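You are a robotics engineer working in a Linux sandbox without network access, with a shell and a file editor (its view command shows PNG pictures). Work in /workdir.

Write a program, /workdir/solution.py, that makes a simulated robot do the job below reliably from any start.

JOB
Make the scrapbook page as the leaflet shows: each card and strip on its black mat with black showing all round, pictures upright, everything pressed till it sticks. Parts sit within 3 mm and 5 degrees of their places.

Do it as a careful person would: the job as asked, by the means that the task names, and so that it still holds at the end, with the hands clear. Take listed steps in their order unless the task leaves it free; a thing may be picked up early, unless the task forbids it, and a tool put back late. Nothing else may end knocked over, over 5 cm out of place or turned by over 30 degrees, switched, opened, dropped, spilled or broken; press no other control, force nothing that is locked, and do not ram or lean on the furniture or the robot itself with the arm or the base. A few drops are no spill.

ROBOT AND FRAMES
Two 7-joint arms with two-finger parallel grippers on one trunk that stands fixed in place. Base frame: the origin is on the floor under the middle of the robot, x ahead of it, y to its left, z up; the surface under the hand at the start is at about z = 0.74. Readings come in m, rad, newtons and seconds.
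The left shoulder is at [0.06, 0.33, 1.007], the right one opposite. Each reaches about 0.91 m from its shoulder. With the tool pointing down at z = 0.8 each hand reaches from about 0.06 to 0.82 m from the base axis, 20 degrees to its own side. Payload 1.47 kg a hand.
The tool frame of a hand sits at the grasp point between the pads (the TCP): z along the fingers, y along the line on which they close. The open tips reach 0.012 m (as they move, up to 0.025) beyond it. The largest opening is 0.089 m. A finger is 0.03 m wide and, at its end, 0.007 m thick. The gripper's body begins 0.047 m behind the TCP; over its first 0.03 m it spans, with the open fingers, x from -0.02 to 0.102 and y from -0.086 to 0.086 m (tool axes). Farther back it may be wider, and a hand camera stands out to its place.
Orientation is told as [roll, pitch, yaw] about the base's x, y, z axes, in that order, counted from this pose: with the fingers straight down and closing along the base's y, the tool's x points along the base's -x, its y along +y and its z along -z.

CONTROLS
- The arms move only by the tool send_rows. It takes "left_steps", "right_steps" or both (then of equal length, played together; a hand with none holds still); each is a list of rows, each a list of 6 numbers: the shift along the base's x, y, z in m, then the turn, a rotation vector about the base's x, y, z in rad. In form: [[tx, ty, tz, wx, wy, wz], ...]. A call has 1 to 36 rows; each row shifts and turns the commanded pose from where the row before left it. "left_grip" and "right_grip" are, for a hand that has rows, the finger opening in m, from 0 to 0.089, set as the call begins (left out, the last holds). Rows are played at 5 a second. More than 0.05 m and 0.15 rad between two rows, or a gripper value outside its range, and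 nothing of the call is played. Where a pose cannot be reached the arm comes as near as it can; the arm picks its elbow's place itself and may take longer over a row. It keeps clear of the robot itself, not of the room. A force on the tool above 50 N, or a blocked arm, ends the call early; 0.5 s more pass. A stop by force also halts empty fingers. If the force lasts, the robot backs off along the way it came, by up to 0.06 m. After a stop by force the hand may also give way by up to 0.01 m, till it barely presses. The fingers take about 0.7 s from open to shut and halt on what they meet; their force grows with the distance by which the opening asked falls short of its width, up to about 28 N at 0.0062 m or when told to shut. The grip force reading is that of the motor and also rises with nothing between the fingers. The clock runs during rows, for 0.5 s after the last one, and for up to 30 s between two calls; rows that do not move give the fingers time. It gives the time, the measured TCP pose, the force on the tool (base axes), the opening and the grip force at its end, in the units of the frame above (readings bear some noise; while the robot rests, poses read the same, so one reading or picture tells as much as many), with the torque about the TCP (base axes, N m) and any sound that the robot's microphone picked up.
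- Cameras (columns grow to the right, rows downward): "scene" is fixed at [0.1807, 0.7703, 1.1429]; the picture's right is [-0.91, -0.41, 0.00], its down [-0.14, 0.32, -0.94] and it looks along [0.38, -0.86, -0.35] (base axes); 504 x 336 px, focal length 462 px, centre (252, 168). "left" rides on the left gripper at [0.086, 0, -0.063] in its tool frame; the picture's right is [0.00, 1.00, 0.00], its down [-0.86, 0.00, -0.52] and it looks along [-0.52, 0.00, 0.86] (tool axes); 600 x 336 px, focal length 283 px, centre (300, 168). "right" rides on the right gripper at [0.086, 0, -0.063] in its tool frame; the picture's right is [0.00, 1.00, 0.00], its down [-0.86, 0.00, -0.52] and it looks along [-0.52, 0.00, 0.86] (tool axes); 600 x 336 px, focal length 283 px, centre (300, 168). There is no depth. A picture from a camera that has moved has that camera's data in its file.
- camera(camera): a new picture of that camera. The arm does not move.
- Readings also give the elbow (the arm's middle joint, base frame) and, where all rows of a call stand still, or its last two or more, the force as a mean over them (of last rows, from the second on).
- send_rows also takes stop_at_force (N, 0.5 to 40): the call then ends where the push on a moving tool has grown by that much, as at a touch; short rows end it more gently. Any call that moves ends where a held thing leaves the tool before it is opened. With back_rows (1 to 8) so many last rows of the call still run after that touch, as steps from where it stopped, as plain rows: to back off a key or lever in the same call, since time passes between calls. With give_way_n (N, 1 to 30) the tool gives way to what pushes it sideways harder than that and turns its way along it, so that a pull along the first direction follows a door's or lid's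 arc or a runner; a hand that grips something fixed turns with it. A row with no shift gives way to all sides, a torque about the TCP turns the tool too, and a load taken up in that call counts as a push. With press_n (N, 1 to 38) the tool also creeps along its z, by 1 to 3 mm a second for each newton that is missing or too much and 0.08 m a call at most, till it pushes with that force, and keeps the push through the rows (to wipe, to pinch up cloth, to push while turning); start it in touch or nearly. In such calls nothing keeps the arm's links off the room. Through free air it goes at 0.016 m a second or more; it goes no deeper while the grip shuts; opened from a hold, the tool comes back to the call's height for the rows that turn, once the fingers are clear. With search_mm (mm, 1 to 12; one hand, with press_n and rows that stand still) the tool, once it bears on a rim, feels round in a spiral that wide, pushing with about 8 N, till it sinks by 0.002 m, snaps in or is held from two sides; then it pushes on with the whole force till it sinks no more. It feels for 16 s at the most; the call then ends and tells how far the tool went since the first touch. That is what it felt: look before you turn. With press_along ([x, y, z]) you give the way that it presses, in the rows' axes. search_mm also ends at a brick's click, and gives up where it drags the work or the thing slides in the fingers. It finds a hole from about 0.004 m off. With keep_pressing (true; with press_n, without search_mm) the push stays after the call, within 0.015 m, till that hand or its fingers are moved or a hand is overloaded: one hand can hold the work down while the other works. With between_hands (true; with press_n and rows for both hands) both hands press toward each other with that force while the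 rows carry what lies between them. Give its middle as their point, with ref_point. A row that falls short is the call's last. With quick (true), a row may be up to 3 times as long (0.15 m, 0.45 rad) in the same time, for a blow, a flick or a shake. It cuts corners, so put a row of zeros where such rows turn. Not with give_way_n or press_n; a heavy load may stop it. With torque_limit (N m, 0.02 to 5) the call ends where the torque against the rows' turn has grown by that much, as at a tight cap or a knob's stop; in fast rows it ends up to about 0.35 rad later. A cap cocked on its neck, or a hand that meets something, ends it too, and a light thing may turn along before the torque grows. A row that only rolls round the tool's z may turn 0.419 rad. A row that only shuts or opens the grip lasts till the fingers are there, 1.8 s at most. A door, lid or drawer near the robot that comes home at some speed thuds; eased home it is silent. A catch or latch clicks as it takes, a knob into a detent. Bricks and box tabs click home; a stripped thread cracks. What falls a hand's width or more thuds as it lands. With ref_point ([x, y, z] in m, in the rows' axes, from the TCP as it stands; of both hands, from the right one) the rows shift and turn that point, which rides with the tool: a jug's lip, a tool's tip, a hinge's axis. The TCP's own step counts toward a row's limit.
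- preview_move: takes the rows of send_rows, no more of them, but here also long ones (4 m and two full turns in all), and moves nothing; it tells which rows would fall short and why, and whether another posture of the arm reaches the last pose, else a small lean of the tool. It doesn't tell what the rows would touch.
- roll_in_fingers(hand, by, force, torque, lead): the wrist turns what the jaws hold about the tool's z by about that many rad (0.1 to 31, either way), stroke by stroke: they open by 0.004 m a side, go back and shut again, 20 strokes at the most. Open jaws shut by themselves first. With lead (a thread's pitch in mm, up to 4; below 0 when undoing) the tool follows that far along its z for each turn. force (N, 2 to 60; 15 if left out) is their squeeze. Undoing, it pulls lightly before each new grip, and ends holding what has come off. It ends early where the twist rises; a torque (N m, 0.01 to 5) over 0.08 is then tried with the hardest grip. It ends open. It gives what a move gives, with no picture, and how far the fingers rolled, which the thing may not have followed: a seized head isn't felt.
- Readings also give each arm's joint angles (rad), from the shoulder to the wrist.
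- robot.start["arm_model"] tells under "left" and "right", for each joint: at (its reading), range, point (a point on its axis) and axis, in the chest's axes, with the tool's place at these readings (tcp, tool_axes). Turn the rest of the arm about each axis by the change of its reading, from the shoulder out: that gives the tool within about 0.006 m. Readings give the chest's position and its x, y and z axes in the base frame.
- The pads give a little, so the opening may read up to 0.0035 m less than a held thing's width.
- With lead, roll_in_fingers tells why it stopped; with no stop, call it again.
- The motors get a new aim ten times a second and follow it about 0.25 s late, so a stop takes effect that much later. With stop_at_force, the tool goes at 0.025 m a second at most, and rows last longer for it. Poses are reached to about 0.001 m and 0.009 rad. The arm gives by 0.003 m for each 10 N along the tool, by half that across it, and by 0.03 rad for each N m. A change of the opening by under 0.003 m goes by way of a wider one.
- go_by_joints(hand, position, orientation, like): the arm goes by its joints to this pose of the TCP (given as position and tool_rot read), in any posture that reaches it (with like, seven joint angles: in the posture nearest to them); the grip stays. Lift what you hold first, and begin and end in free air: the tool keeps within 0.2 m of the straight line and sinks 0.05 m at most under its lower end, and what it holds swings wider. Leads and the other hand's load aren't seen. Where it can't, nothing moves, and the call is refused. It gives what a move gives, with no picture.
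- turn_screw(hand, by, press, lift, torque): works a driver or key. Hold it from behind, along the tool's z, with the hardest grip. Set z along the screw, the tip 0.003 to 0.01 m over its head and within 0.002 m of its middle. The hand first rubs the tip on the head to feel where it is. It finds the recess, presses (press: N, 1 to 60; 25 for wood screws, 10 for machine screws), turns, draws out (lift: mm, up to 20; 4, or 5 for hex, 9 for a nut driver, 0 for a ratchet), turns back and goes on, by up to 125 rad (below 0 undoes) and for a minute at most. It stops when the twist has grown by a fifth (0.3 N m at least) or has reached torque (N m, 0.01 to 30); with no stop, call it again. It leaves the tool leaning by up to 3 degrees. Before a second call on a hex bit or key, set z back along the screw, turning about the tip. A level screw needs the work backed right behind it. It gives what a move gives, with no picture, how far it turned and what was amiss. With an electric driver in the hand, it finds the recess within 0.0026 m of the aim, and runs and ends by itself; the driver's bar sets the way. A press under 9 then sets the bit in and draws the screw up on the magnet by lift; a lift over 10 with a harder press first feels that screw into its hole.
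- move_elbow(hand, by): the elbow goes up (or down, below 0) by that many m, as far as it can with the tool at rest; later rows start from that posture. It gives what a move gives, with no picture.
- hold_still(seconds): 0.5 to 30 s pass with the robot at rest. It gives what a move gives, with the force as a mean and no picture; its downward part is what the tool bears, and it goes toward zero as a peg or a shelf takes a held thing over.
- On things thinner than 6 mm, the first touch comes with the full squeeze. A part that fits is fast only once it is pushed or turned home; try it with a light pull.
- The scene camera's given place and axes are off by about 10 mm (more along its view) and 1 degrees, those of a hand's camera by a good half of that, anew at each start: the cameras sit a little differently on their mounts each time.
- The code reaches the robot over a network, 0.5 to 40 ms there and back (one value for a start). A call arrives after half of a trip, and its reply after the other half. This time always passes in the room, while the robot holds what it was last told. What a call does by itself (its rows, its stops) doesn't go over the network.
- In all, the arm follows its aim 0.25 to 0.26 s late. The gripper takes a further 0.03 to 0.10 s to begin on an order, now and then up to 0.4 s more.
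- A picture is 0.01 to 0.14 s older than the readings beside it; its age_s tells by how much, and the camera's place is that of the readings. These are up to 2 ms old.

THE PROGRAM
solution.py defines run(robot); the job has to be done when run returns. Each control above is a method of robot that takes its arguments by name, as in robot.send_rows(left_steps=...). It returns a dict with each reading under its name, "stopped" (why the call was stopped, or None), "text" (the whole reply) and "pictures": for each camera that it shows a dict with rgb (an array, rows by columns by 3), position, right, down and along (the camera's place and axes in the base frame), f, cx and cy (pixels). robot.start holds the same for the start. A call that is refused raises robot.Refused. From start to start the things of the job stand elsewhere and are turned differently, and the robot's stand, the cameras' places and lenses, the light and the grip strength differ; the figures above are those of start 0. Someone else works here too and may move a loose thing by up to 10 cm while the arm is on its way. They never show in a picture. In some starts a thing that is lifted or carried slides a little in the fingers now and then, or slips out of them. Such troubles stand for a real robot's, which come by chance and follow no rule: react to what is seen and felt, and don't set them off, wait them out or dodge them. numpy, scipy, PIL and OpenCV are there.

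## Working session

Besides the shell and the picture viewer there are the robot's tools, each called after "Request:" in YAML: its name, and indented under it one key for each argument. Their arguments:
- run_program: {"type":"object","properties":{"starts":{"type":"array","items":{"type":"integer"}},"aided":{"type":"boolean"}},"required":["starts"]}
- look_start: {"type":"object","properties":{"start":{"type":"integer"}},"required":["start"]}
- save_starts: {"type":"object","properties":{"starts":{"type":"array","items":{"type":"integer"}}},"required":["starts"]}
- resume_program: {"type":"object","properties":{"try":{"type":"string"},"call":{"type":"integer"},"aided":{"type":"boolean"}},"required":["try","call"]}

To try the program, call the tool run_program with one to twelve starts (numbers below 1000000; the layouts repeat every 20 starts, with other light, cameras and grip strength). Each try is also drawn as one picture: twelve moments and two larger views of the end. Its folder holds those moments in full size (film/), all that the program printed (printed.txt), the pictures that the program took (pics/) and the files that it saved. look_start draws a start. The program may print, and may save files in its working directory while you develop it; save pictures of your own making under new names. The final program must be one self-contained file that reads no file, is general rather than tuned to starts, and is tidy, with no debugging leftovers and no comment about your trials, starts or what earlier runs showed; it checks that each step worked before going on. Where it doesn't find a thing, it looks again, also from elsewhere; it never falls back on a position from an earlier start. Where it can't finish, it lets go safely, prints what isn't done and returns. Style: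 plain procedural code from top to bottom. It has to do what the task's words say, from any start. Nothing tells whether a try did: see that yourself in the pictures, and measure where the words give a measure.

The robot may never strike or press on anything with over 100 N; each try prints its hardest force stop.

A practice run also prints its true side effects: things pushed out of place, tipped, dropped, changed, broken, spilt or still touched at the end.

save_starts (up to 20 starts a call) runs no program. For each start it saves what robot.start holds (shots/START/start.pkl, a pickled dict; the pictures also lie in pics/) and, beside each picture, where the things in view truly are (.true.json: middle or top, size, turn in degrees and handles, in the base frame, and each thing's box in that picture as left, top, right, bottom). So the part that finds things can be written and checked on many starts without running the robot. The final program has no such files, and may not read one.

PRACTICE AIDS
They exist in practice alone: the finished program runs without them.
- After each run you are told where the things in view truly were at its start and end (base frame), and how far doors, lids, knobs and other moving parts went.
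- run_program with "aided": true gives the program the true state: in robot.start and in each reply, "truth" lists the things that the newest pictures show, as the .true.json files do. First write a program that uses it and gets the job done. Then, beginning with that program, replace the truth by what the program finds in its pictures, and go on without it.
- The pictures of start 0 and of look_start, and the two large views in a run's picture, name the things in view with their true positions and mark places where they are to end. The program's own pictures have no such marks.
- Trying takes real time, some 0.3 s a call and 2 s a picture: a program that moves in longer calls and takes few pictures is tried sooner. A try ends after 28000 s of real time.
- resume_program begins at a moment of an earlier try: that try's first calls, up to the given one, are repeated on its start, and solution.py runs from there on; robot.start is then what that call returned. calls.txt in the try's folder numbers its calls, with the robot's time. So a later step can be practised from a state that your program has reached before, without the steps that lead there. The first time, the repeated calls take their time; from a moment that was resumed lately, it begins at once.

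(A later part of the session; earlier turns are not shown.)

```bash
cd /workdir && cat src/d_page.py src/e_parts.py
```

```text
# ---------------------------------------------------------------- seeing the page

MOSAIC_STEP = 0.0005
MOSAIC = grid(0.165, 0.165, MOSAIC_STEP)


def spot_page(views, z):
    """The page's rough pose: a teal square amid the pink board.  None if the views do not show it."""
    step = 0.006
    origin = level(0.5, 0, z)
    points = to_world(origin, grid(0.7, 0.85, step))
    evidence = 0
    for view in views:
        teal, clear = sample(view, cv2.blur(colour_map(view, 'page'), (5, 5)), points)
        evidence = evidence + clear[..., None] * np.dstack([teal > 10, teal < -40, np.abs(teal + 15) < 25]).astype(np.float32)
    evidence = np.minimum(evidence, 1)
    patch = grid(0.35, 0.45, step)
    best, pose = 0.2 * (PAGE_SIZE / step) ** 2, None
    for yaw in np.radians(np.arange(-30, 31, 2)):
        uv = np.abs(to_world(level(0, 0, 0, -yaw), patch)[..., :2])
        page, board = (uv < PAGE_SIZE / 2).all(-1), (uv < np.array(BOARD_SIZE) / 2).all(-1)
        template = np.dstack([np.where(page, 1, -1), np.where(board & ~page, 1, -1), -0.3 * board]).astype(np.float32)
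        scores = cv2.matchTemplate(evidence, template, cv2.TM_CCORR)
        if scores.max() > best:
            corner = np.unravel_index(scores.argmax(), scores.shape)
            best, pose = scores.max(), level(*points[corner[0] + len(patch) // 2, corner[1] + patch.shape[1] // 2], yaw)
    return pose


def page_marks(view, page, reach):
    """Marks on the page's border and, once the page is nearly in register, on its white guide boxes."""
    marks = [find_edges(view, 'page', page, pieces(box(PAGE_SIZE, PAGE_SIZE), 0.02), reach)[0]]
    if reach <= 0.005:
        for u, v, width, length in GUIDES:
            marks.append(find_edges(view, 'line', page, pieces(box(width, length) + [u, v], 0.02), reach)[0])
    return np.concatenate(marks)


def register_page(view, page, spread):
    """Bring a rough page pose into register with one view."""
    rough = page
    for reach in (0.018, 0.01, 0.005, 0.003):
        marks = page_marks(view, page, reach)
        page = robust_fit(lambda pose: misfit(view, pose, marks), page, rough, spread, reach * 300)
    return page


def calibrate(pictures, page):
    """Find a hand camera's mounting error and the page's pose from several pictures; the page's height is known."""
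    spread = np.array([0.01] * 3 + [0.015] * 3 + [0.002] + [0.03, 0.03, 1e-5, 1e-5, 1e-5, 0.05])
    expected = guess = np.r_[np.zeros(7), page]
    views = [make_view(picture, guess[:7]) for picture in pictures]
    rough = [spot_page([view], page[2]) for view in views]
    poses = [register_page(view, page if pose is None else pose, np.array([0.02] * 3 + [0.02] * 3))
             for view, pose in zip(views, rough)]
    for scale in (2.0, 0.5, 0.3):
        marks = [page_marks(view, pose, 0.003) for view, pose in zip(views, poses)]

        def residuals(numbers):
            return np.concatenate([misfit(make_view(picture, numbers[:7]), numbers[7:], found)
                                   for picture, found in zip(pictures, marks)])
        guess = robust_fit(residuals, guess, expected, spread, scale)
        views, poses = [make_view(picture, guess[:7]) for picture in pictures], [guess[7:]] * len(pictures)
    good = (np.abs(residuals(guess)) < 1).sum() > 50 * len(pictures)
    return guess[:7], guess[7:], good


def dots_of(view, page):
    """The page's dot pattern as this view shows it, laid out on the mosaic; not a number where it is hidden."""
    logs, clear = sample(view, np.log(view.rgb.astype(np.float32) + 20), to_world(page, MOSAIC))
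    dots = cv2.GaussianBlur(logs, (0, 0), 1.2) - cv2.GaussianBlur(logs, (0, 0), 8)
    dots[~clear | (np.abs(MOSAIC).max(-1) > PAGE_SIZE / 2 + 0.008)] = np.nan
    return dots


def learn_mosaic(views, page):
    """The bare page's dot pattern, put together from several views."""
    layers = np.array([dots_of(view, register_page(view, page, np.array([0.001] * 3 + [0.003] * 3))) for view in views])
    return np.nansum(layers, 0) / np.maximum((~np.isnan(layers)).sum(0), 1).astype(np.float32)


def track_page(view, page, mosaic):
    """The page's exact pose in a close view, from tiles of its dot pattern.  None if too few tiles agree."""
    dots = dots_of(view, page)
    hidden, dots = np.isnan(dots[..., 0]), np.nan_to_num(dots)
    half, slack = 24, 11
    places = range(half + slack, len(mosaic) - half - slack, 12)
    marks = []
    for row in places:
        for column in places:
            tile = np.s_[row - half:row + half + 1, column - half:column + half + 1]
            if hidden[tile].any():
                continue
            window = mosaic[row - half - slack:row + half + slack + 1, column - half - slack:column + half + slack + 1]
            scores = cv2.matchTemplate(window, dots[tile], cv2.TM_CCOEFF_NORMED)
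            a, b = np.unravel_index(scores.argmax(), scores.shape)
            if scores[a, b] > 0.75 and 0 < min(a, b) and max(a, b) < 2 * slack:
                shift = [a - slack + peak_offset(*scores[a - 1:a + 2, b]), b - slack + peak_offset(*scores[a, b - 1:b + 2]), 0]
                point, pixel = MOSAIC[row, column] + MOSAIC_STEP * np.array(shift), project(view, to_world(page, MOSAIC[row, column]))
                marks += [np.r_[point, pixel, 1, 0], np.r_[point, pixel, 0, 1]]
    if len(marks) < 20:
        return None
    marks = np.array(marks)
    for scale in (3.0, 0.5):
        page = robust_fit(lambda pose: misfit(view, pose, marks), page, page, np.array([0.003, 0.003, 0.001, 1e-5, 1e-5, 0.01]), scale)
    border, visible = find_edges(view, 'page', page, pieces(box(PAGE_SIZE, PAGE_SIZE), 0.015), 0.003)
    if len(visible) >= 4 and (np.abs(misfit(view, page, border)) < 3).sum() < 0.3 * len(visible):
        return None
    return page if (np.abs(misfit(view, page, marks)) < 1).mean() > 0.6 else None

# ---------------------------------------------------------------- seeing the parts

def outline_pieces(part):
    return pieces(part.outline, 0.009 if len(part.outline) == 4 else 0.006)


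def spot_part(part, view, near, radius, turn):
    """The likeliest level poses of a part within this radius and turn of a pose, by its outline; the best first."""
    size = np.linalg.norm(part.outline, axis=1).max()
    step = 0.0016 if size > 0.03 else 0.0008
    half = int(size / step) + 2
    points = grid(radius + half * step, radius + half * step, step) + near[:3]
    values, clear = sample(view, colour_map(view, part.look), points + [0, 0, part.thickness])
    slopes = np.dstack([ndimage.gaussian_filter(values, 1.1, order) for order in ((1, 0), (0, 1))])
    clear = ndimage.binary_erosion(clear, iterations=2)
    slopes *= (clear / (np.linalg.norm(slopes, axis=-1) + 7))[..., None]
    middles, _, normals = pieces(part.outline, step)
    normals /= np.sqrt(np.abs(normals).sum(0) + 1e-9)
    best = np.full((len(points) - 2 * half,) * 2, -1.0)
    yaws = np.zeros_like(best)
    turn = min(turn, part.period / 2) if part.look != 'card' else min(turn, QUARTER)
    for yaw in near[5] + np.linspace(-turn, turn, 1 if part.look == 'tan' else 2 * int(turn * size / step / 1.5) + 3):
        spin = level(0, 0, 0, yaw)
        cells = tuple(np.int32((to_world(spin, middles)[:, :2] / step).round()).T + half)
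        template = np.zeros((2 * half + 1, 2 * half + 1, 2), np.float32)
        template[cells] = -to_world(spin, normals)[:, :2]
        scores = cv2.matchTemplate(slopes, template, cv2.TM_CCORR) / np.linalg.norm(template, axis=-1).sum()
        yaws[scores > best] = yaw
        best = np.maximum(best, scores)
    peaks = np.argwhere((best == ndimage.maximum_filter(best, 9)) & (best > 0.2))
    peaks = peaks[np.argsort(-best[tuple(peaks.T)])][:6]
    return [level(*points[row + half, column + half], yaws[row, column]) for row, column in peaks]


def fit_part(part, views, pose, spread, reaches=(0.004, 0.002, 0.0012)):
    """Fit a part's outline to its edges, which blur may swell by part of a pixel.

    Gives the pose, and the share of the outline that bears it out, on the worse of its two axes.
    """
    outline = outline_pieces(part)
    rough = numbers = np.r_[pose, 0]
    for reach in reaches:
        found = [find_edges(view, part.look, numbers[:6], outline, reach, part.thickness) for view in views]

        def residuals(numbers):
            return np.concatenate([misfit(view, numbers[:6], marks) + numbers[6] for view, (marks, _) in zip(views, found)])
        numbers = robust_fit(residuals, numbers, rough, np.r_[spread, 0.3 if len(part.outline) == 4 else 1], reach * 400)
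    marks, visible = (np.concatenate(column) for column in zip(*found))
    borne_out = np.abs(marks[np.abs(residuals(numbers)) < 1.2, 7:]).sum(0)
    return numbers[:6], (borne_out / np.maximum(np.abs(visible).sum(0), 0.25 * len(views) * np.abs(outline[2][:, :2]).sum(0))).min()


def card_colours(view, pose):
    """Red and blue against green (as logarithms) at the probes of a card."""
    means = [sample(view, view.rgb.astype(np.float32), to_world(pose, grid(half_u, half_v, 0.001) + [u, v, 0.004]))[0].mean((0, 1))
             for u, v, half_u, half_v in CARD_PROBES]
    logs = np.log(np.array(means) + 10)
    return (logs[:, ::2] - logs[:, 1:2]).ravel()


def hues(colours):
    """A card's colours as a unit vector, which glare and colour cast change little."""
    pairs = np.reshape(colours, (-1, 2))
    pairs = pairs - 0.5 * pairs.mean(0)
    return pairs.ravel() / (np.linalg.norm(pairs) + 1e-9)


def recognise(part, view, pose, expected):
    """Check the face inside a fitted outline.  Gives the pose with the print's direction, or None for another thing.

    A card that is `expected` in about this pose passes unless it plainly is another, for glare can hide its print.
    """
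    if part.look == 'card':
        poses = [pose, compose(pose, level(0, 0, 0, np.pi))]
        likeness, name, which = max((hues(card_colours(view, poses[which])) @ hues(colours), name, which)
                                    for which in (0, 1) for name, colours in CARD_COLOURS.items())
        if expected:
            return pose if (name, which) == (part.name, 0) or likeness < 0.88 else None
        return poses[which] if name == part.name and likeness > 0.75 else None
    if part.look == 'tan':
        angles = np.linspace(0, 2 * np.pi, 120, endpoint=False)
        points = flat(ring([1] * 120) * np.linspace(0.013, 0.0165, 6)[:, None, None], part.thickness)
        ink = -sample(view, np.log(view.rgb[..., 0].astype(np.float32) + 10), to_world(pose, points))[0].mean(0)
        turns = np.radians(np.arange(-45, 45, 0.25))
        arrows = sum(np.cos(order * (angles - turns[:, None] - np.pi / 4)) for order in (4, 8, 12)) @ ink / len(ink)
        return compose(pose, level(0, 0, 0, turns[arrows.argmax()])) if arrows.max() > 0.06 else None
    middles, _, normals = outline_pieces(part)
    points = middles - (0.001 if part.look == 'red' else 0.0025) * normals + [0, 0, part.thickness]
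    colours, clear = sample(view, view.rgb.astype(np.float32), to_world(pose, points))
    if not clear.any():
        return None
    red, green, blue = colour = np.median(colours[clear], 0)
    fits = {'black': np.percentile(colours[clear, 0] - colours[clear, 1], 80) < 12 and colour.max() < 60,
            'grey': colour.min() > max(50, 0.72 * colour.max()),
            'orange': red > 1.5 * blue, 'red': red > 1.4 * green, 'gold': red > blue}
    return pose if fits[part.look] else None


def apart(view, part, parts):
    """The view in which to look for a part: a black one shows no edge on other black ones, so those are masked."""
    clear = view.clear.copy()
    for other in parts:
        if other is not part and other.seen and other.look == part.look == 'black':
            points = to_world(other.pose, np.vstack([flat(other.outline), outline_pieces(other)[0]]) + [0, 0, other.thickness])
            points = points[(points - view.origin) @ view.axes[:, 2] > 0.01]
            if len(points):
                cv2.fillConvexPoly(clear, cv2.convexHull(np.int32(project(view, points).round())), 0)
    return SimpleNamespace(**dict(vars(view), clear=clear))


def locate(part, views, near, radius, turn, spreads, enough=0.7):
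    """A part's pose within this radius and turn of a pose, or None.  Each of `spreads` allows more than the last."""
    best = None
    roughs = [near] + spot_part(part, views[0], near, radius, turn)
    for spread in spreads:
        reaches = (0.008, 0.005, 0.003, 0.002, 0.0012) if spread[3] > 0.1 else (0.003, 0.002, 0.0012)
        for rough in roughs:
            pose, share = fit_part(part, views, rough, np.array(spread), reaches)
            pose = recognise(part, views[-1], pose, turn < QUARTER) if share > enough else None
            if pose is not None:
                best = compose(pose, level(0, 0, 0, part.period * round((near[5] - pose[5]) / part.period)))
                enough = share + 0.05
                if share > 0.85:
                    return best
    return best
```

```bash
cd /workdir && cat src/f_arms.py src/g_plan.py
```

```text
# ---------------------------------------------------------------- moving the arms (poses in the page's frame)

def tool(job, hand):
    reading = np.r_[job.reading[hand + '_position'], job.reading[hand + '_tool_rot']]
    return relative(job.hands[hand].page, reading)


def behind(tips, opening):
    """The TCP's pose that puts the middle between the finger tips at this pose."""
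    return compose(tips, level(0, 0, tip_depth(opening)))


def stretch(job, hand, pose):
    """For an arm reaching to a pose: its length to the wrist, its bearing and the angle of its last joint."""
    x, y, _, _, _, yaw = compose(job.hands[hand].page, compose(pose, UP * WRIST_OVER_TCP))
    ahead, aside = x - SHOULDER[0], SHOULDER[1] - SIDE[hand] * y
    bearing = np.arctan2(aside, ahead)
    return np.hypot(ahead, aside), bearing, wrap(SIDE[hand] * yaw + bearing - np.pi)


def parking(job, hand):
    """Where an idle hand waits: beyond the left end of the board, or over its right end, next to the wall."""
    page = job.hands[hand].page
    return relative(page, level(0.28, 0.56 if hand == 'left' else page[1] - 0.41, 1.06, SIDE[hand] * QUARTER))


def reachable(job, hand, pose):
    """Whether the arm gets there, clear of the other hand, of the work and of the leaflet behind it."""
    length, _, wrist = stretch(job, hand, pose)
    body = to_world(pose, flat(box(0.122, 0.172) - [0.041, 0], 0.047))
    clear = (body[:, 2] > 0.025) & (body[:, 0] < 0.185 + 0.45 * body[:, 2])
    room = np.linalg.norm(pose[:2] - parking(job, OTHER[hand])[:2])
    return 0.15 < length < REACH and abs(wrist) < 2.95 and clear.all() and room > 0.2


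def send(job, hand, rows, opening=None, **options):
    """Play rows given in the base frame; tells why they stopped early, if they did."""
    options[hand + '_steps'] = np.array(rows, float).tolist()
    if opening is not None:
        options[hand + '_grip'] = float(np.clip(opening, 0, WIDEST))
    job.reading = job.robot.send_rows(**options)
    return job.reading['stopped']


def glide(job, hand, goal, step=0.04, opening=None, **options):
    """Go straight to a pose, turning the way that the wrist allows.  False if the move was stopped."""
    start = tool(job, hand)
    _, bearing, wrist = np.subtract(stretch(job, hand, goal), stretch(job, hand, start))
    start, goal = (compose(job.hands[hand].page, pose) for pose in (start, goal))
    change = np.r_[goal[:5] - start[:5], SIDE[hand] * (wrist - bearing)]
    count = int(max(np.linalg.norm(change[:3]) / step, np.linalg.norm(change[3:]) / 0.12)) + 1
    turns = Rotation.from_euler('xyz', start[3:] + np.outer(np.linspace(0, 1, count + 1), change[3:]))
    rows = np.c_[np.tile(change[:3] / count, (count, 1)), (turns[1:] * turns[:-1].inv()).as_rotvec()]
    return not any(send(job, hand, rows[first:first + 36], opening, **options) for first in range(0, count, 36))


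def settle(job, hand, goal, lever):
    """Correct the small lag of the arm, for a thing that reaches `lever` from the tool.  False at a touch."""
    for _ in range(6):
        error = relative(goal, tool(job, hand))
        if np.linalg.norm(error[:2]) + lever * abs(error[5]) < 0.0006 and abs(error[2]) < 0.0007:
            break
        if not glide(job, hand, goal, 0.002, stop_at_force=3):
            return False
    return True


def rise(job, hand, height):
    """Lift the tool straight up, gently at first, until the TCP is this high over the page."""
    missing = height - tool(job, hand)[2]
    if missing > 0.002:
        steps = np.diff(np.minimum(np.r_[0, 0.003, 0.008, np.arange(0.02, missing + 0.03, 0.03)], missing))
        send(job, hand, np.outer(steps, [0, 0, 1, 0, 0, 0]))


def joint_pose(model, joints):
    """The tool's place (from the chest) and axes at these joint angles."""
    place, axes = np.array(model['tcp']), np.array(model['tool_axes']).T
    for angle, at, axis, point in list(zip(joints, model['at'], model['axis'], model['point']))[::-1]:
        turn = Rotation.from_rotvec(np.array(axis) * (angle - at)).as_matrix()
        place, axes = point + turn @ (place - point), turn @ axes
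    return place, axes


def travel(job, hand, goal):
    """Go high over the work to a level pose, with the elbow upright."""
    rise(job, hand, 0.11)
    _, bearing, wrist = stretch(job, hand, goal)
    pose = compose(job.hands[hand].page, goal)

    def misses(angles):
        place, axes = joint_pose(job.robot.start['arm_model'][hand], np.insert(angles, 2, 0))
        turn = Rotation.from_matrix(axes @ (axes_of(pose) * [-1, 1, -1]).T).as_rotvec()
        return np.r_[place + job.reading['chest position'] - pose[:3], 0.2 * turn]
    posture = np.insert(least_squares(misses, [bearing, 0.3, 1.8, 0, 1, wrist]).x, 2, 0)
    try:
        job.reading = job.robot.go_by_joints(hand=hand, position=pose[:3].tolist(), orientation=pose[3:].tolist(),
                                             like=posture.tolist())
    except job.robot.Refused:
        pass
    if np.linalg.norm(tool(job, hand)[:3] - goal[:3]) > 0.005:
        glide(job, hand, goal)


def park(job, hand):
    if not job.hands[hand].parked:
        travel(job, hand, parking(job, hand))
        job.hands[hand].parked = True


def come_over(job, hand, goal, opening):
    """Bring an empty hand to a high pose, after the other has made room."""
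    park(job, OTHER[hand])
    job.hands[hand].parked = False
    travel(job, hand, goal)
    send(job, hand, [STILL] * 3, opening)


def touch_down(job, hand, spot, slack):
    """Set the shut finger tips on a surface that is known within `slack`.  False if they meet nothing there."""
    goal = behind(spot, 0)
    if not glide(job, hand, goal + UP * slack, 0.005, stop_at_force=3):
        return False
    glide(job, hand, goal - UP * slack, 0.001, stop_at_force=2)
    return bool(job.reading['stopped'])

# ---------------------------------------------------------------- choosing a grip

def riser_under(part):
    """The top of the block on which a part waits at the start."""
    size = np.ptp(part.outline, axis=0) * ([0.45, 0.7] if len(part.outline) == 4 else 0.42)
    return to_world(over(part.pose, RISER_OVER_PAGE), flat(box(*size)))


def height_map(job, without):
    """The heights of the board, the page, its corner fences, the risers and the parts, in millimetre cells."""
    heights = np.full((2 * MAP_HALF,) * 2, -PAGE_OVER_TABLE, np.float32)
    tops = [flat(box(*BOARD_SIZE), -BOARD_UNDER_PAGE), flat(box(PAGE_SIZE, PAGE_SIZE))]
    tops += [flat(FENCE * corner, RISER_OVER_PAGE) for corner in box(2, 2)] + job.risers
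    tops += [to_world(part.pose, flat(part.outline, part.thickness)) for part in job.parts
             if part is not without and part.seen]
    for top in sorted(tops, key=lambda top: top[:, 2].max()):
        cv2.fillPoly(heights, [np.int32(top[:, 1::-1] * 1000 + MAP_HALF + 0.5)], float(top[:, 2].max()))
    return heights


def height_at(heights, points):
    cells = np.clip(np.int32(points[..., :2] * 1000 + MAP_HALF + 0.5), 0, len(heights) - 1)
    return heights[cells[..., 0], cells[..., 1]]


def finger_soles(tips, width):
    """Points of the soles and front edges of the finger tips, as they open and shut on a part of this width."""
    aside = width / 2 + np.linspace(0.001, FINGER_GAP + 0.008, 6)
    profile = [(x, 0) for x in np.linspace(-0.016, 0.016, 17)] + [(0.016, z) for z in (0.004, 0.008, 0.012)]
    return to_world(tips, np.array([(x, y, z) for x, z in profile for y in np.r_[aside, -aside]]))


def headroom(heights, tips, width):
    """How high the finger tips are over what lies where they open and shut."""
    soles = finger_soles(tips, width)
    return (soles[..., 2] - height_at(heights, soles)).min()


def holds(part):
    """Ways to hold a part: upright or leaning with it, by the whole tips or by their corners.

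    Each has the pose between the finger tips in the part's frame, the width there, and how awkward it is.
    """
    size = np.ptp(part.outline, axis=0)
    # Shifts along the gripped edges and their awkwardness.  A strip is held so that the camera sees one end.
    shifts = {0: 0}
    if size.max() > 0.1:
        shifts = {-0.035: 0, -0.06: 2, 0: 4, 0.04: 5, -0.09: 7}
    elif len(part.outline) == 4:
        shifts = {0: 0, -0.016: 2, 0.016: 2, -0.026: 4, 0.026: 4}
    step = {'tan': np.pi / 6, 'gold': np.pi / 5}.get(part.look, QUARTER)
    for turn in QUARTER + np.arange(0, 2 * np.pi - 0.01, step):
        along, across = to_world(level(0, 0, 0, -turn), flat(part.outline))[:, :2].T
        width, middle = np.ptp(across), (across.max() + across.min()) / 2
        if width > WIDEST - 2 * FINGER_GAP + 1e-4:
            continue
        touching = along[np.abs(across - middle) > width / 2 - 0.0005]
        for shift, leans, cornered in product(shifts, (1, 0.5, 0), (False, True)):
            pose = compose(level(0, 0, 0, turn), level((touching.max() + touching.min()) / 2 + shift, middle, 0))
            yield SimpleNamespace(pose=pose, width=width, leans=leans, cornered=cornered,
                                  awkward=shifts[shift] + 100 * (width - size.min()) + 7 * cornered)


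def grip_at(part, pose, hold, heights):
    """Where the tips go for a hold, the way out from there, and how far below the part's top edge they are."""
    frame = compose(pose, hold.pose)
    edges = to_world(frame, np.array([[0, side * hold.width / 2, part.thickness] for side in (1, -1)]))
    frame[3:5] *= hold.leans
    out = np.r_[axes_of(frame)[:, 2], 0, 0, 0]
    frame = frame + out * (((edges - frame[:3]) @ out[:3]).min() - FULL_BITE)
    if hold.cornered:
        frame = compose(compose(frame, np.array([0.002, 0, 0, 0, CORNER_TILT, 0])), level(-0.015, 0, 0))
    blocked = max(0, -headroom(heights, frame, hold.width))
    tips = frame + out * blocked
    grounded = blocked > 0 and finger_soles(tips, hold.width)[:, 2].min() < 0.001
    return SimpleNamespace(tips=tips, out=out, bite=FULL_BITE - blocked, grounded=grounded)


def plan_move(job, part, start, goal, heights):
    """The best way for one hand to take a part from one pose to another, or None."""
    best = None
    for number, hold in enumerate(holds(part)):
        if hold.leans and np.abs(start[3:5]).max() < 0.04:
            continue
        grip = grip_at(part, start, hold, heights)
        release = compose(goal, relative(start, grip.tips))
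        drop = max(0, -headroom(heights, release, hold.width))
        poses = [behind(tips, hold.width) for tips in (grip.tips, release)]
        for hand in SIDE:
            if grip.bite < 0.001 or not all(reachable(job, hand, pose) for pose in poses):
                continue
            lengths, _, wrists = np.transpose([stretch(job, hand, pose) for pose in poses])
            cost = (hold.awkward + 1000 * (2 * drop + 2 * (FULL_BITE - grip.bite) + 4 * max(0, 0.0035 - grip.bite))
                    + 10 * lengths.max() + 0.3 * np.abs(wrists).max() + 0.5 * np.ptp(wrists)
                    + 4 * part.misses.count(number))
            if best is None or cost < best.cost:
                best = SimpleNamespace(cost=cost, hand=hand, hold=hold, width=hold.width, number=number, goal=goal,
                                       tips=grip.tips)
    return best


def plan_carry(job, part, goal):
    """A plan straight to the goal or, failing a good one, to a bare spot of the page from which there is one."""
    heights = height_map(job, part)
    best = plan_move(job, part, part.pose, goal, heights)
    if best is not None and best.cost < 22:
        return best
    for u, v in RESTING_PLACES:
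        for yaw in QUARTER * np.arange(4):
            rest = level(u, v, 0, yaw)
            if height_at(heights, to_world(rest, flat(part.outline * np.linspace(0, 1.1, 12)[:, None, None]))).max() > 0:
                continue
            first = plan_move(job, part, part.pose, rest, heights)
            second = first and plan_move(job, part, rest, goal, heights)
            if second:
                first.cost += second.cost - 8
                best = first if best is None or first.cost < best.cost else best
    return best
```

```bash
cd /workdir && cat src/h_job.py; cat dev.py
```

```text
# ---------------------------------------------------------------- getting to know the scene

def photo(job, hand, picture=None):
    """A hand camera's picture, taken once the arm has come to rest, with the pose and opening of its fingers."""
    if picture is None:
        job.reading = job.robot.hold_still(seconds=0.6)
        picture = job.robot.camera(camera=hand)['pictures'][hand]
    return dict(picture, tool=np.r_[job.reading[hand + '_position'], job.reading[hand + '_tool_rot']],
                opening=job.reading[hand + '_width'])


def look(job, hand, track=False, masked=True):
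    """A new view in the page's frame.  With `track` it first updates the page's pose; None if the page is not there."""
    arm = job.hands[hand]
    picture = photo(job, hand)
    view = make_view(picture, arm.mount)
    page = track_page(view, arm.page, arm.mosaic) if track else arm.page
    if page is None:
        return None
    arm.page = over(page, arm.page[2])
    if not masked:
        view.clear[:] = 1
    view.origin, view.axes = (view.origin - page[:3]) @ axes_of(page), axes_of(page).T @ view.axes
    return view


def find_page(job):
    """Find the page roughly: in the first pictures, or else from other places."""
    views = [make_view(photo(job, hand, job.reading['pictures'][hand]), np.zeros(7)) for hand in SIDE]
    page = spot_page(views, TABLE_Z + PAGE_OVER_TABLE)
    for hand, u in (('left', -0.05), ('right', -0.05), ('left', 0.05), ('right', 0.05)):
        if page is None:
            come_over(job, hand, level(u, 0, 0.3, SIDE[hand] * QUARTER), WIDEST)
            views.append(make_view(photo(job, hand), np.zeros(7)))
            page = spot_page(views, TABLE_Z + PAGE_OVER_TABLE)
    for arm in job.hands.values():
        arm.page = arm.page if page is None else page
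    return page is not None


def learn_page(job, hand):
    """Calibrate a hand's camera on the bare page, whose height the finger tips feel."""
    arm, side = job.hands[hand], SIDE[hand]
    for higher in (0, 0.02, 0.04):
        pictures = []
        for u, v, z, turns in ((0, -0.04, 0.18, 1), (0.03, 0, 0.16, 2), (-0.01, 0.05, 0.15, 3), (-0.03, 0.03, 0.10, 1)):
            come_over(job, hand, level(u, side * v, z + higher, side * turns * QUARTER), WIDEST)
            pictures.append(photo(job, hand))
        glide(job, hand, level(u, side * v, 0.06, side * QUARTER), opening=0)
        if not touch_down(job, hand, level(u, side * v, 0, side * QUARTER), 0.012):
            continue
        arm.page = compose(arm.page, level(0, 0, tool(job, hand)[2] - tip_depth(0) + TOUCH_SINK))
        rise(job, hand, 0.06)
        arm.mount, arm.page, good = calibrate(pictures, arm.page)
        if good:
            arm.mosaic = learn_mosaic([make_view(picture, arm.mount) for picture in pictures], arm.page)
            return True
    return False


def refind_page(job, hand):
    """Find the page again from high over it, in case the board has been moved."""
    arm = job.hands[hand]
    rise(job, hand, 0.11)
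    for v, z in ((0, 0.18), (0.06, 0.26), (-0.06, 0.26)):
        glide(job, hand, level(-0.02, v, z, SIDE[hand] * QUARTER))
        view = make_view(photo(job, hand), arm.mount)
        page = spot_page([view], arm.page[2])
        if page is not None:
            page = track_page(view, register_page(view, page, np.array([0.02, 0.02, 0.001, 1e-5, 1e-5, 0.05])), arm.mosaic)
        if page is not None:
            moves = {name: relative(arm.page, other.page) for name, other in job.hands.items()}
            for name, other in job.hands.items():
                other.page = over(compose(page, moves[name]), other.page[2])
            return True
    return False


def vantage(job, spot, height, yaws):
    """A hand and a pose from which its camera has this spot in clear view, or None."""
    for back in (0, 0.05, 0.1):
        for yaw in yaws:
            for hand in sorted(SIDE, key=lambda hand: stretch(job, hand, level(*spot[:2], 0))[0]):
                pose = compose(level(spot[0] - back, spot[1], height, yaw), level(0.01, 0, 0))
                if reachable(job, hand, pose):
                    return hand, pose
    return None


def search(job, wanted):
    """Look for parts that are not accounted for: round the first one's last place, then all over the board."""
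    spots = [wanted[0].pose[:2]] * 2 if wanted[0].pose is not None else []
    spots += [(0, v) for v in (0.28, -0.28, 0.28, -0.28, 0.1, -0.1, 0.45, -0.42)] + [(-0.17, v) for v in (0.25, 0, -0.25)]
    for number, spot in enumerate(spots):
        outward = QUARTER if spot[1] > 0 else -QUARTER
        repeats = sum(np.array_equal(spot, other) for other in spots[:number])
        choice = vantage(job, spot, 0.19, [outward, -outward, np.pi][repeats:])
        if all(part.seen for part in wanted) or choice is None:
            continue
        come_over(job, *choice, WIDEST)
        view = look(job, choice[0])
        for part in wanted:
            if not part.seen:
                near = level(*spot, RISER_OVER_PAGE - 0.002, part.first_turn if part.pose is None else part.pose[5])
                spreads = (LYING, TILTED) if len(wanted) == 1 else (LYING,)
                pose = locate(part, [apart(view, part, job.parts)], near, 0.17, np.pi, spreads)
                if pose is not None:
                    part.pose, part.seen = pose, True
    return all(part.seen for part in wanted)


# ---------------------------------------------------------------- handling one part

def radius(part):
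    return np.linalg.norm(part.outline, axis=1).max()


def backing(job, part):
    """The black mat or strip on which a part belongs, or None."""
    return next((other for other in job.parts if other.base < part.base and (other.place == part.place).all()), None)


def aim(job, part):
    """Where to lay a part: its place or, on a backing, halfway to where that really lies."""
    place, under = level(*part.place, part.base), backing(job, part)
    if under is not None:
        place[:2], place[5] = (place[:2] + under.pose[:2]) / 2, wrap(under.pose[5], np.pi) / 2
    return place


def misplacement(job, part):
    """How far a part's worst corner lies from its place or from the middle of its backing."""
    if abs(part.pose[2] - part.base) > 0.003 or np.abs(part.pose[3:5]).max() > 0.04:
        return np.inf
    corners = flat(box(*np.maximum(np.ptp(part.outline, axis=0), 0.05)))
    places, under = [level(*part.place, part.base)], backing(job, part)
    if under is not None:
        places.append(level(*under.pose[:2], part.base, wrap(under.pose[5], np.pi)))
    return max(np.linalg.norm(to_world(over(part.pose, part.base), corners) - to_world(place, corners), axis=1).max()
               for place in places)


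def holding(job, plan):
    return abs(job.reading[plan.hand + '_width'] - plan.width) < 0.004


def note_brushed(job, part, tips, width):
    """Mark the finished parts that the fingers may loosen in taking a stray part, to press them again later."""
    soles = finger_soles(tips, width)
    for other in job.parts:
        if other.done and (other.place != part.place).any():
            outline = np.float32(to_world(other.pose, flat(other.outline))[:, :2] * 1000)
            if max(cv2.pointPolygonTest(outline, (x, y), True) for x, y, _ in soles * 1000) > -4:
                for layer in job.parts:
                    layer.brushed |= (layer.place == other.place).all()


def straddle(job, part, plan, grip):
    """Let the open fingers down on both sides of a part.  False if they do not get there."""
    hand, opening = plan.hand, plan.width + 2 * FINGER_GAP
    ready, goal = behind(grip.tips + grip.out * (grip.bite + 0.004), opening), behind(grip.tips, plan.width)
    glide(job, hand, ready + UP * 0.008, opening=opening)
    settle(job, hand, ready, radius(part) / 3)
    if np.linalg.norm(tool(job, hand)[:2] - ready[:2]) > FINGER_GAP:
        return False
    for enough in (0.0008, 0.002):
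        glide(job, hand, goal - grip.out * 0.002 * grip.grounded, 0.001, stop_at_force=2)
        if (tool(job, hand) - goal) @ grip.out < enough:
            return True
    return False


def pick(job, part, plan):
    """Measure a part from two heights and take it.  Gives its pose in the tool's frame, or None."""
    hand = plan.hand
    come_over(job, hand, over(plan.tips, 0.12), WIDEST)
    views = [look(job, hand)]
    heights = height_map(job, part)
    glide(job, hand, over(plan.tips, max(heights.max(), part.pose[2] + 0.015) + 0.04))
    views.append(look(job, hand))
    pose = locate(part, [apart(view, part, job.parts) for view in views], part.pose, 0.02, 0.2, (LYING, TILTED))
    part.misses.append(plan.number)
    if pose is None:
        part.seen = False
        return None
    moved, part.pose = np.abs(relative(part.pose, pose) / [0.008, 0.008, 0.005, 0.08, 0.08, 0.1]).max() > 1, pose
    if moved:
        part.misses.pop()
        return None
    grip = grip_at(part, pose, plan.hold, heights)
    note_brushed(job, part, grip.tips, plan.width)
    if not straddle(job, part, plan, grip):
        return None
    send(job, hand, [STILL] * 4, plan.width - SQUEEZE)
    held = relative(tool(job, hand), pose)
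    held[1] = relative(plan.hold.pose, np.zeros(6))[1]
    if holding(job, plan):
        lowest = to_world(pose, flat(part.outline))[:, 2].min()
        rise(job, hand, tool(job, hand)[2] - lowest + heights.max() + CARRY_CLEARANCE)
    part.seen = False
    return held if holding(job, plan) else None


def release_pose(plan, held, heights):
    """The tool's pose at which a held part is let go: just over its goal, with the tips clear of what lies there."""
    pose = compose(plan.goal, relative(held, np.zeros(6)))
    tips = compose(pose, -UP * tip_depth(plan.width))
    return pose + UP * (0.001 + max(0, -headroom(heights, tips, plan.width)))


def carry(job, part, plan, held, heights):
    """Bring a held part close over its goal.  Gives the view from there, or None if it or the page is gone."""
    above = release_pose(plan, held, heights)
    glide(job, plan.hand, above + UP * (heights.max() + CARRY_CLEARANCE - plan.goal[2]))
    if holding(job, plan):
        glide(job, plan.hand, above + UP * 0.004, 0.005, stop_at_force=3)
    return look(job, plan.hand, track=True, masked=part.look == 'black') if holding(job, plan) else None


def lay(job, part, plan, held):
    """Carry a held part to its goal, measure it there against the page and let it down.  False if it was lost."""
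    hand, heights = plan.hand, height_map(job, part)
    view = carry(job, part, plan, held, heights)
    if view is None and holding(job, plan):
        refind_page(job, hand)
        view = carry(job, part, plan, held, heights)
    here = tool(job, hand)
    pose = view and locate(part, [view], compose(here, held), 0.015, 0.25, (HELD,), 0.4)
    held = held if pose is None else relative(here, pose)
    if holding(job, plan):
        release = release_pose(plan, held, heights)
        settle(job, hand, release + UP * 0.003, radius(part))
        glide(job, hand, release, 0.001, stop_at_force=2)
        settle(job, hand, release, radius(part))
    part.pose = compose(tool(job, hand), held)
    if holding(job, plan):
        part.pose[2:5], part.misses = plan.goal[2:5], []
    return holding(job, plan)


def let_go(job, hand):
    send(job, hand, [STILL] * 3, job.reading[hand + '_width'] + 2 * FINGER_GAP)
    rise(job, hand, 0.06)


def check(job, part, hand, stance):
    """Measure a part that should lie flat on the page."""
    part.seen = False
    for height in (0.085, 0.12):
        if not part.seen:
            glide(job, hand, over(stance, height), opening=WIDEST)
            view = look(job, hand, track=True)
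            pose = view and locate(part, [view], part.pose, 0.015, 0.2, (PLACED,))
            if pose is not None:
                part.pose, part.seen = pose, True


def stand_over(job, part):
    """Bring a hand over a part at its place.  Gives the hand, its pose for looking and the spots to press."""
    long = radius(part) > 0.1
    for hand in sorted(SIDE, key=lambda hand: job.hands[hand].parked):
        turns = sorted([QUARTER, -QUARTER], key=lambda turn: abs(wrap(turn - tool(job, hand)[5])))
        for turn in turns + ([] if long else [0, np.pi]):
            spots = [compose(over(part.pose, part.base), level(0, v, part.thickness, turn))
                     for v in ([0, 0.07, -0.07, 0] if long else [0])]
            stance = compose(spots[0], level(-0.035 * long, 0, 0))
            if all(reachable(job, hand, behind(spot, 0)) for spot in spots):
                if job.hands[hand].parked or abs(wrap(turn - tool(job, hand)[5])) > 0.5:
                    come_over(job, hand, over(stance, 0.11), WIDEST)
                return hand, stance, spots
    raise GiveUp(f'no hand reaches the {part.name}')


def press_spot(job, hand, spot, spread=0):
    """Press on a spot with the shut fingers, and then spread them there if asked.  False if it bore no push."""
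    glide(job, hand, behind(spot, 0) + UP * 0.02, opening=0)
    send(job, hand, [STILL] * 3)
    pressed = touch_down(job, hand, spot, 0.004) and abs(tool(job, hand)[2] - behind(spot, 0)[2]) < 0.0025
    if pressed or spread:
        send(job, hand, [STILL] * 12, press_n=PRESS_FORCE, give_way_n=1)
        pressed = job.reading[hand + '_ft_force'][2] > 0.7 * PRESS_FORCE
        if spread:
            send(job, hand, [STILL] * 5, spread)
        send(job, hand, [STILL] * 6, press_n=3, give_way_n=1)
    rise(job, hand, spot[2] + 0.045)
    return pressed


def press(job, part):
    """Press a part down, a strip along its length, and measure it again.  False if that has to be repeated."""
    hand, stance, spots = stand_over(job, part)
    pressed = all(press_spot(job, hand, spot) for spot in spots)
    check(job, part, hand, stance)
    for spread in (0.012, 0.024):
        if not part.seen:
            # It may cling to a finger tip: put it back, and rub the tips off it.
            press_spot(job, hand, spots[-1], spread)
            check(job, part, hand, stance)
            pressed = False
    return pressed


def take_handiest_mat(job, part):
    """The small mats are alike: give this place the one that is easiest to bring."""
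    mats = [other for other in job.parts if other.name.endswith(' mat') and other.seen and not other.done]

    def cost(mat):
        plan = plan_move(job, mat, mat.pose, aim(job, part), height_map(job, mat))
        return np.inf if plan is None else plan.cost
    if any(mat is part for mat in mats):
        best = min(mats, key=cost)
        part.pose, best.pose = best.pose, part.pose


def mount_part(job, part, allowed):
    """Bring a part to its place and press it, however often it has to be found and laid again."""
    part.done = False
    for attempt in range(16):
        if not part.seen and not search(job, [part]):
            raise GiveUp(f'the {part.name} is nowhere to be seen')
        limit = max(allowed, min(allowed + 0.0001 * attempt, 0.0024))
        if misplacement(job, part) < limit:
            if press(job, part) and part.seen and misplacement(job, part) < limit + 0.0004:
                part.pose, part.done, part.brushed = over(part.pose, part.base), True, False
                return
            continue
        plan = plan_carry(job, part, aim(job, part))
        if plan is None:
            raise GiveUp(f'no hand can take the {part.name} to its place')
        held = pick(job, part, plan)
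        arrived = held is not None and lay(job, part, plan, held)
        let_go(job, plan.hand)
        if arrived:
            check(job, part, plan.hand, tool(job, plan.hand))
        if not part.seen:
            refind_page(job, plan.hand)
    raise GiveUp(f'the {part.name} will not stay in its place')


# ---------------------------------------------------------------- the job

def make_page(job):
    if not find_page(job) or not all(learn_page(job, hand) for hand in SIDE):
        raise GiveUp('the page cannot be made out')
    search(job, job.parts)
    job.risers = [riser_under(part) for part in job.parts if part.seen]
    for part in job.parts:
        take_handiest_mat(job, part)
        mount_part(job, part, 0.0018)
    # Look the page over.  Pressing a card or band again also presses the black part under it.
    for part in job.parts:
        if part.look != 'black':
            check(job, part, *stand_over(job, part)[:2])
            if part.brushed or not part.seen or misplacement(job, part) > 0.0032:
                mount_part(job, part, 0.0026)


def clear_hands(job):
    """Set down whatever is still held, and take both hands away from the page."""
    for hand in sorted(SIDE, key=lambda hand: job.hands[hand].parked):
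        if job.reading[hand + '_width'] > 0.01 and job.reading[hand + '_finger_force'] > 5:
            glide(job, hand, over(tool(job, hand), 0), 0.003, stop_at_force=3)
            let_go(job, hand)
        park(job, hand)


def run(robot):
    hands = {hand: SimpleNamespace(page=level(0.48, 0, TABLE_Z + PAGE_OVER_TABLE), mount=np.zeros(7), mosaic=None,
                                   parked=False) for hand in SIDE}
    job = SimpleNamespace(robot=robot, reading=robot.start, hands=hands, parts=kit(), risers=[])
    try:
        make_page(job)
    except (GiveUp, robot.Refused) as trouble:
        print('Stopped:', trouble)
    clear_hands(job)
    missing = [part.name for part in job.parts if not part.done]
    print('Not done: ' + ', '.join(missing) if missing else 'The page is finished.')

# ---- development hooks
import sys as _sys, pickle as _pickle, traceback as _tb, time as _time
_G = globals(); _LOG = []; _J = [None]; _TR = [None]
np.set_printoptions(precision=1, suppress=True, linewidth=200)
def _mm(p): return np.r_[p[:3] * 1000, np.degrees(p[3:])]
def _say(*a): print('%4.0f' % _J[0].reading['t'], *a)
def _wrap(name, after, before=None):
    f = _G[name]
    def g(*a, **k):
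        if before: before(*a, **k)
        r = f(*a, **k); after(r, *a, **k); return r
    _G[name] = g
def _truth(part, near):
    if not _TR[0]: return None
    pg = [t for t in _TR[0] if 'album' in t['name']]
    key = 'small black mat' if part.name.endswith(' mat') else part.name.split()[0]
    c = [t for t in _TR[0] if key in t['name']]
    if not pg or not c: return None
    P = level(*pg[0]['centre'][:2], .748, np.radians(pg[0]['yaw']) + QUARTER)
    ps = [(relative(P, level(*t['centre'][:2], t['centre'][2] - part.thickness / 2, np.radians(t['yaw']) + QUARTER)), t['tilt']) for t in c]
    p, tilt = min(ps, key=lambda p: np.linalg.norm(p[0][:2] - near[:2]))
    if part.name == 'star': p[:3] = to_world(p, np.array([-.0019, 0, 0]))
    return '%s%s' % (_mm(p)[[0, 1, 2, 5]], ' tilt %s' % tilt if tilt else '')
def photo(job, hand, picture=None):
    _J[0] = job; new = picture is None
    if new:
        job.reading = job.robot.hold_still(seconds=0.6); r = job.robot.camera(camera=hand); picture = r['pictures'][hand]; _TR[0] = r.get('truth')
    p = dict(picture, tool=np.r_[job.reading[hand + '_position'], job.reading[hand + '_tool_rot']], opening=job.reading[hand + '_width'])
    if new:
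        arm = job.hands[hand]
        _LOG.append((_sys._getframe(1).f_code.co_name if _sys._getframe(1).f_code.co_name != 'look' else _sys._getframe(3).f_code.co_name, hand,
                     {k: v for k, v in p.items() if k != 'rgb'}, arm.mount, arm.page, _TR[0], job.reading['t']))
        _pickle.dump(_LOG, open('log2.pkl', 'wb'))
    return p
def _sent(r, job, hand, rows, opening=None, **k):
    if r and 'as was asked' not in r: _say('   STOP', r[:60], _mm(tool(job, hand)))
    if 'sound' in job.reading['text']: _say('   SOUND', [l for l in job.reading['text'].split('\n') if 'sound' in l])
    if k.get('press_n', 0) > 3: _say('   pressing', job.reading[hand + '_ft_force'])
_wrap('send', _sent)
_wrap('look', lambda r, job, hand, track=False, **k: r is None and _say('   PAGE NOT TRACKED #%d' % (len(_LOG) - 1)))
_wrap('locate', lambda r, part, views, near, *a, **k: _say('  #%d' % (len(_LOG) - 1), _LOG[-1][0], part.name, None if r is None else _mm(r), '|', _truth(part, near if r is None else r) or '') if r is not None or _LOG[-1][0] != 'search' else None)
_wrap('plan_carry', lambda r, job, part, goal: _say(' plan', part.name, r and '%s %d%s%s cost %.1f tips %s %s' % (r.hand, r.number, ' LEAN%s' % r.hold.leans if r.hold.leans else '', ' CORNER' * r.hold.cornered, r.cost, _mm(r.tips), 'RELAY %s' % _mm(r.goal) if r.goal is not goal else '')))
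_wrap('pick', lambda r, job, part, plan: _say(' picked' if r is not None else ' PICK FAILED', job.reading[plan.hand + '_width'], job.reading[plan.hand + '_finger_force'], None if r is None else _mm(r)))
_wrap('lay', lambda r, job, part, plan, held: _say(' laid' if r else ' LOST', _mm(part.pose)[[0, 1, 5]], 'tip z %.1f' % ((tool(job, plan.hand)[2] - tip_depth(plan.width)) * 1e3), job.reading[plan.hand + '_ft_force']))
_wrap('check', lambda r, job, part, *a: _say(' check', part.name, part.seen, 'off %.1f' % (misplacement(job, part) * 1e3)))
_wrap('learn_page', lambda r, job, hand: _say('learn', hand, r, job.hands[hand].mount * 1e3, _mm(job.hands[hand].page)))
_wrap('refind_page', lambda r, job, hand: _say(' refind', r, _mm(job.hands[hand].page)))
_wrap('mount_part', lambda r, job, part, allowed: _say('== done', part.name, _mm(relative(level(*part.place, part.base), part.pose)) if part.pose is not None else ''))
def _settled(r, job, hand, goal, lever):
    _say('   settle', r, job.robot_calls if hasattr(job, 'robot_calls') else '', _mm(relative(goal, tool(job, hand)))[[0, 1, 2, 5]])
_wrap('settle', _settled)
_wrap('touch_down', lambda r, job, hand, spot, slack: _say('   touch', r, '%.1f' % ((tool(job, hand)[2] - behind(spot, 0)[2]) * 1e3)))
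_wrap('travel', lambda r, job, hand, goal: np.linalg.norm(tool(job, hand)[:3] - goal[:3]) > .004 and _say('   TRAVEL SHORT', _mm(goal), _mm(tool(job, hand))))
_run = run
def run(robot):
    out = _sys.stdout; _sys.stdout = open('out.txt', 'w', buffering=1)
    try: _run(robot)
    except Exception: _tb.print_exc(file=_sys.stdout); _tb.print_exc(file=out)
    _sys.stdout = out; print(open('out.txt').read().strip().split('\n')[-1])
```

```bash
cd /workdir && cat xb.py; echo ------; cat xlib.py; echo ------; cat xpush3.py; echo -----; cat xdrop.py; echo ----; cat sd.py; ls runs | tail -20
```

```text
def _setup(job):
    find_page(job); [learn_page(job, h) for h in SIDE]; search(job, job.parts); job.risers = [riser_under(p) for p in job.parts if p.seen]
def _mf(job, h): return np.array(job.reading[h + '_mean force'])
def _pullup(job, h, n=22):
    out = []; z0 = tool(job, h)[2]
    for k in range(n):
        send(job, h, [UP * .0003, STILL, STILL, STILL], give_way_n=1); out.append('%.1f/%.1f' % ((tool(job, h)[2] - z0) * 1e3, _mf(job, h)[2] if h + '_mean force' in job.reading else job.reading[h + '_ft_force'][2]))
        if tool(job, h)[2] - z0 > .002: break
    return ' '.join(out)
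def _zs(job, h, part):
    photo(job, h); return _truth(part, part.pose)
def _bonds(job, part, forces, under=None):
    plan = plan_carry(job, part, aim(job, part)); held = pick(job, part, plan); h = plan.hand
    lay(job, part, plan, held); home = tool(job, h)
    for F in forces:
        glide(job, h, home + UP * .001, .002); glide(job, h, home - UP * .003, .0003, stop_at_force=.8)
        send(job, h, [STILL] * 14, press_n=F, give_way_n=1); f = job.reading[h + '_ft_force']
        send(job, h, [STILL] * 8, press_n=1.5, give_way_n=1)
        p = _pullup(job, h); glide(job, h, home + UP * .01, .002)
        _say('RES', part.name, F, f, p, '|', _zs(job, h, part), under and _truth(under, under.pose))
    glide(job, h, home, .001, stop_at_force=2); let_go(job, h); check(job, part, h, tool(job, h))
def make_page(job):
    global FULL_BITE
    _setup(job); FULL_BITE = .0035
    mat, card = job.parts[2], job.parts[7]; take_handiest_mat(job, mat)
    _bonds(job, mat, [1, 2, 3, 5, 8, 15, 25, 15, 3]); mount_part(job, mat, .0025)
    _bonds(job, card, [1, 2, 3, 5, 8, 15, 25, 15, 3], mat)
------

def _resume(robot, run, start):
    import glob
    L = _pickle.load(open(glob.glob('/workdir/runs/%s*' % run)[0] + '/log2.pkl', 'rb'))
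    hands = {h: SimpleNamespace(page=[e[4] for e in L if e[1] == h][-1], mount=[e[3] for e in L if e[1] == h][-1], mosaic=None, parked=False) for h in SIDE}
    model = _pickle.load(open('/workdir/shots/%d/start.pkl' % start, 'rb'))['arm_model']
    class R:
        Refused = robot.Refused; start = {'arm_model': model}
        def __getattr__(s, n): return getattr(robot, n)
    job = SimpleNamespace(robot=R(), reading=robot.hold_still(seconds=.5), hands=hands, parts=kit(), risers=[]); _J[0] = job
    for h in SIDE: hands[h].parked = job.reading[h + '_position'][2] > 1.0
    return job
def _tr(job, h, *keys):
    photo(job, h)
    _say('   truth', [(t['name'][:9], t['centre'], t['yaw'], t['tilt']) for t in _TR[0] if any(k in t['name'] for k in keys)])
def _F(job, h): return np.array(job.reading[h + '_ft_force'])
def _pull(job, h, n=14, d=.0005):
    out = []
    for k in range(n):
        send(job, h, [UP * d, STILL, STILL]); out.append('%.1f:%.1f' % (tool(job, h)[2] * 1e3, _F(job, h)[2]))
    _say('   pull', *out)
------

def _drag(job, part, dz=0.0017):
    axis = np.array({'aeroplane': (0, 1), 'compass': (0, 1), 'star': (0, 1)}.get(part.name, (1, 0)), float)
    ext = part.outline @ axis; w = np.ptp(ext) + 0.006
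    spot = level(*(part.place + axis * (ext.max() + ext.min()) / 2), part.base + dz, QUARTER if axis[0] else 0)
    for h, t in [(h, t) for h in sorted(SIDE, key=lambda h: job.hands[h].parked) for t in (0, np.pi)]:
        s = behind(spot + [0, 0, 0, 0, 0, t], w)
        if reachable(job, h, s): break
    arm = job.hands[h]
    def measure():
        glide(job, h, over(s, .07), opening=WIDEST); v = look(job, h, track=True)
        p = v and locate(part, [v], level(*part.place, part.base), .01, .1, (PLACED,), .5)
        return to_world(arm.page, flat(part.place))[:2], (p if p is not None else np.full(6, np.nan))
    come_over(job, h, over(s, .11), WIDEST); a, pa = measure()
    home = to_world(_HOME[h], flat(part.place))[:2]
    way = -axis * np.sign((a - home) @ axis)
    if pa[0] == pa[0]: s[:2] += pa[:2] - part.place
    glide(job, h, s + UP * .012, opening=w); settle(job, h, s + UP * .006, .01)
    glide(job, h, s, .001, stop_at_force=2); settle(job, h, s, .01); z0 = (tool(job, h)[2] - tip_depth(w) - part.base) * 1e3
    send(job, h, [np.r_[way * .0005, 0, 0, 0, 0]] * 13 + [STILL] * 3); z1 = (tool(job, h)[2] - tip_depth(w) - part.base) * 1e3
    went = (tool(job, h) - s)[:2] @ way * 1e3; f = _F(job, h)
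    send(job, h, [np.r_[-way * .002, 0, 0, 0, .0]]); rise(job, h, .07); b, pb = measure()
    print('DRAG %-18s %s room %.1f  PAGE %.1f  part on page %.1f  (finger %.1f, z %.1f %.1f, F %s)' % (part.name, h, 1 - (a - home) @ way * 1e3, (b - a) @ way * 1e3, (pb - pa)[:2] @ way * 1e3, went - 3, z0, z1, f))
def _F(job, h): return np.array(job.reading[h + '_ft_force'])
-----

_rng = np.random.default_rng(); _dropped = {}; _lay0 = lay; _P = 0.75
def lay(job, part, plan, held):
    if _dropped.get(part.name, 0) < 1 and _rng.random() < _P:
        _dropped[part.name] = _dropped.get(part.name, 0) + 1
        hand = plan.hand; here = tool(job, hand); goal = compose(plan.goal, relative(held, np.zeros(6))) + UP * (height_map(job, part).max() + CARRY_CLEARANCE - plan.goal[2])
        _, bearing, wrist = np.subtract(stretch(job, hand, goal), stretch(job, hand, here))
        d = goal - here; d[5] = SIDE[hand] * (wrist - bearing); f = _rng.uniform(-.05, 1.05); f = min(max(f, 0), 1)
        glide(job, hand, here + f * d)
        f2 = min(1, f + .04 / (np.linalg.norm(d[:2]) + 1e-3))
        glide(job, hand, here + f2 * d, .012, opening=plan.width + .004)
        send(job, hand, [STILL] * 3, plan.width - SQUEEZE)
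        _say(' DROP', part.name, 'at %.2f' % f, job.reading[hand + '_width'])
        part.pose = compose(tool(job, hand), held)
        return False
    return _lay0(job, part, plan, held)
----
"""per part: one line of events"""
import sys,glob,re
for r in sys.argv[1:]:
  for d in sorted(glob.glob(f'/workdir/runs/{r}*')):
    L=open(d+'/out.txt').read().split('\n'); print('=====',d.split('/')[-1]); ev=[]; t0=None
    for l in L:
        w=l.split()
        if len(w)<2: continue
        if w[1]=='plan':
            t0=t0 or w[0]; ev.append('plan'+('None' if 'None' in l else '')+('C' if 'CORNER' in l else '')+('L' if 'LEAN' in l else '')+('R' if 'RELAY' in l else ''))
        elif w[1]=='DROP': ev.append('drop'+w[-2])
        elif w[1]=='MOVE': ev.append('move')
        elif 'FAILED' in l: ev.append('FAIL')
        elif w[1] in('LOST','STOP','SOUND','TRAVEL','PAGE'): ev.append(w[1])
        elif w[1]=='refind' and w[2]=='False': ev.append('NOREFIND')
        elif w[1]=='check': ev.append(w[-1] if 'True' in l else 'UNSEEN')
        elif w[1][0]=='#' and 'None' in l: ev.append(w[1]+'none')
        elif w[1]=='==': print(t0,' '.join(l.split('[')[0].split()[3:])[:9],':',*ev); ev=[]; t0=None
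        elif w[1]=='learn' and 'False' in l: ev.append('NOLEARN')
    print(t0,'end:',*ev,'|',*[l[:100] for l in L[-3:] if l and not l[:4].strip().isdigit()])
029_start7
030_start7
031_start7
032_start0
032_start12
032_start3
032_start8
033_start0
034_start0
035_start0
036_start0
037_start1
037_start10
037_start3
037_start6
038_start1
038_start11
038_start16
038_start6
039_start11
```

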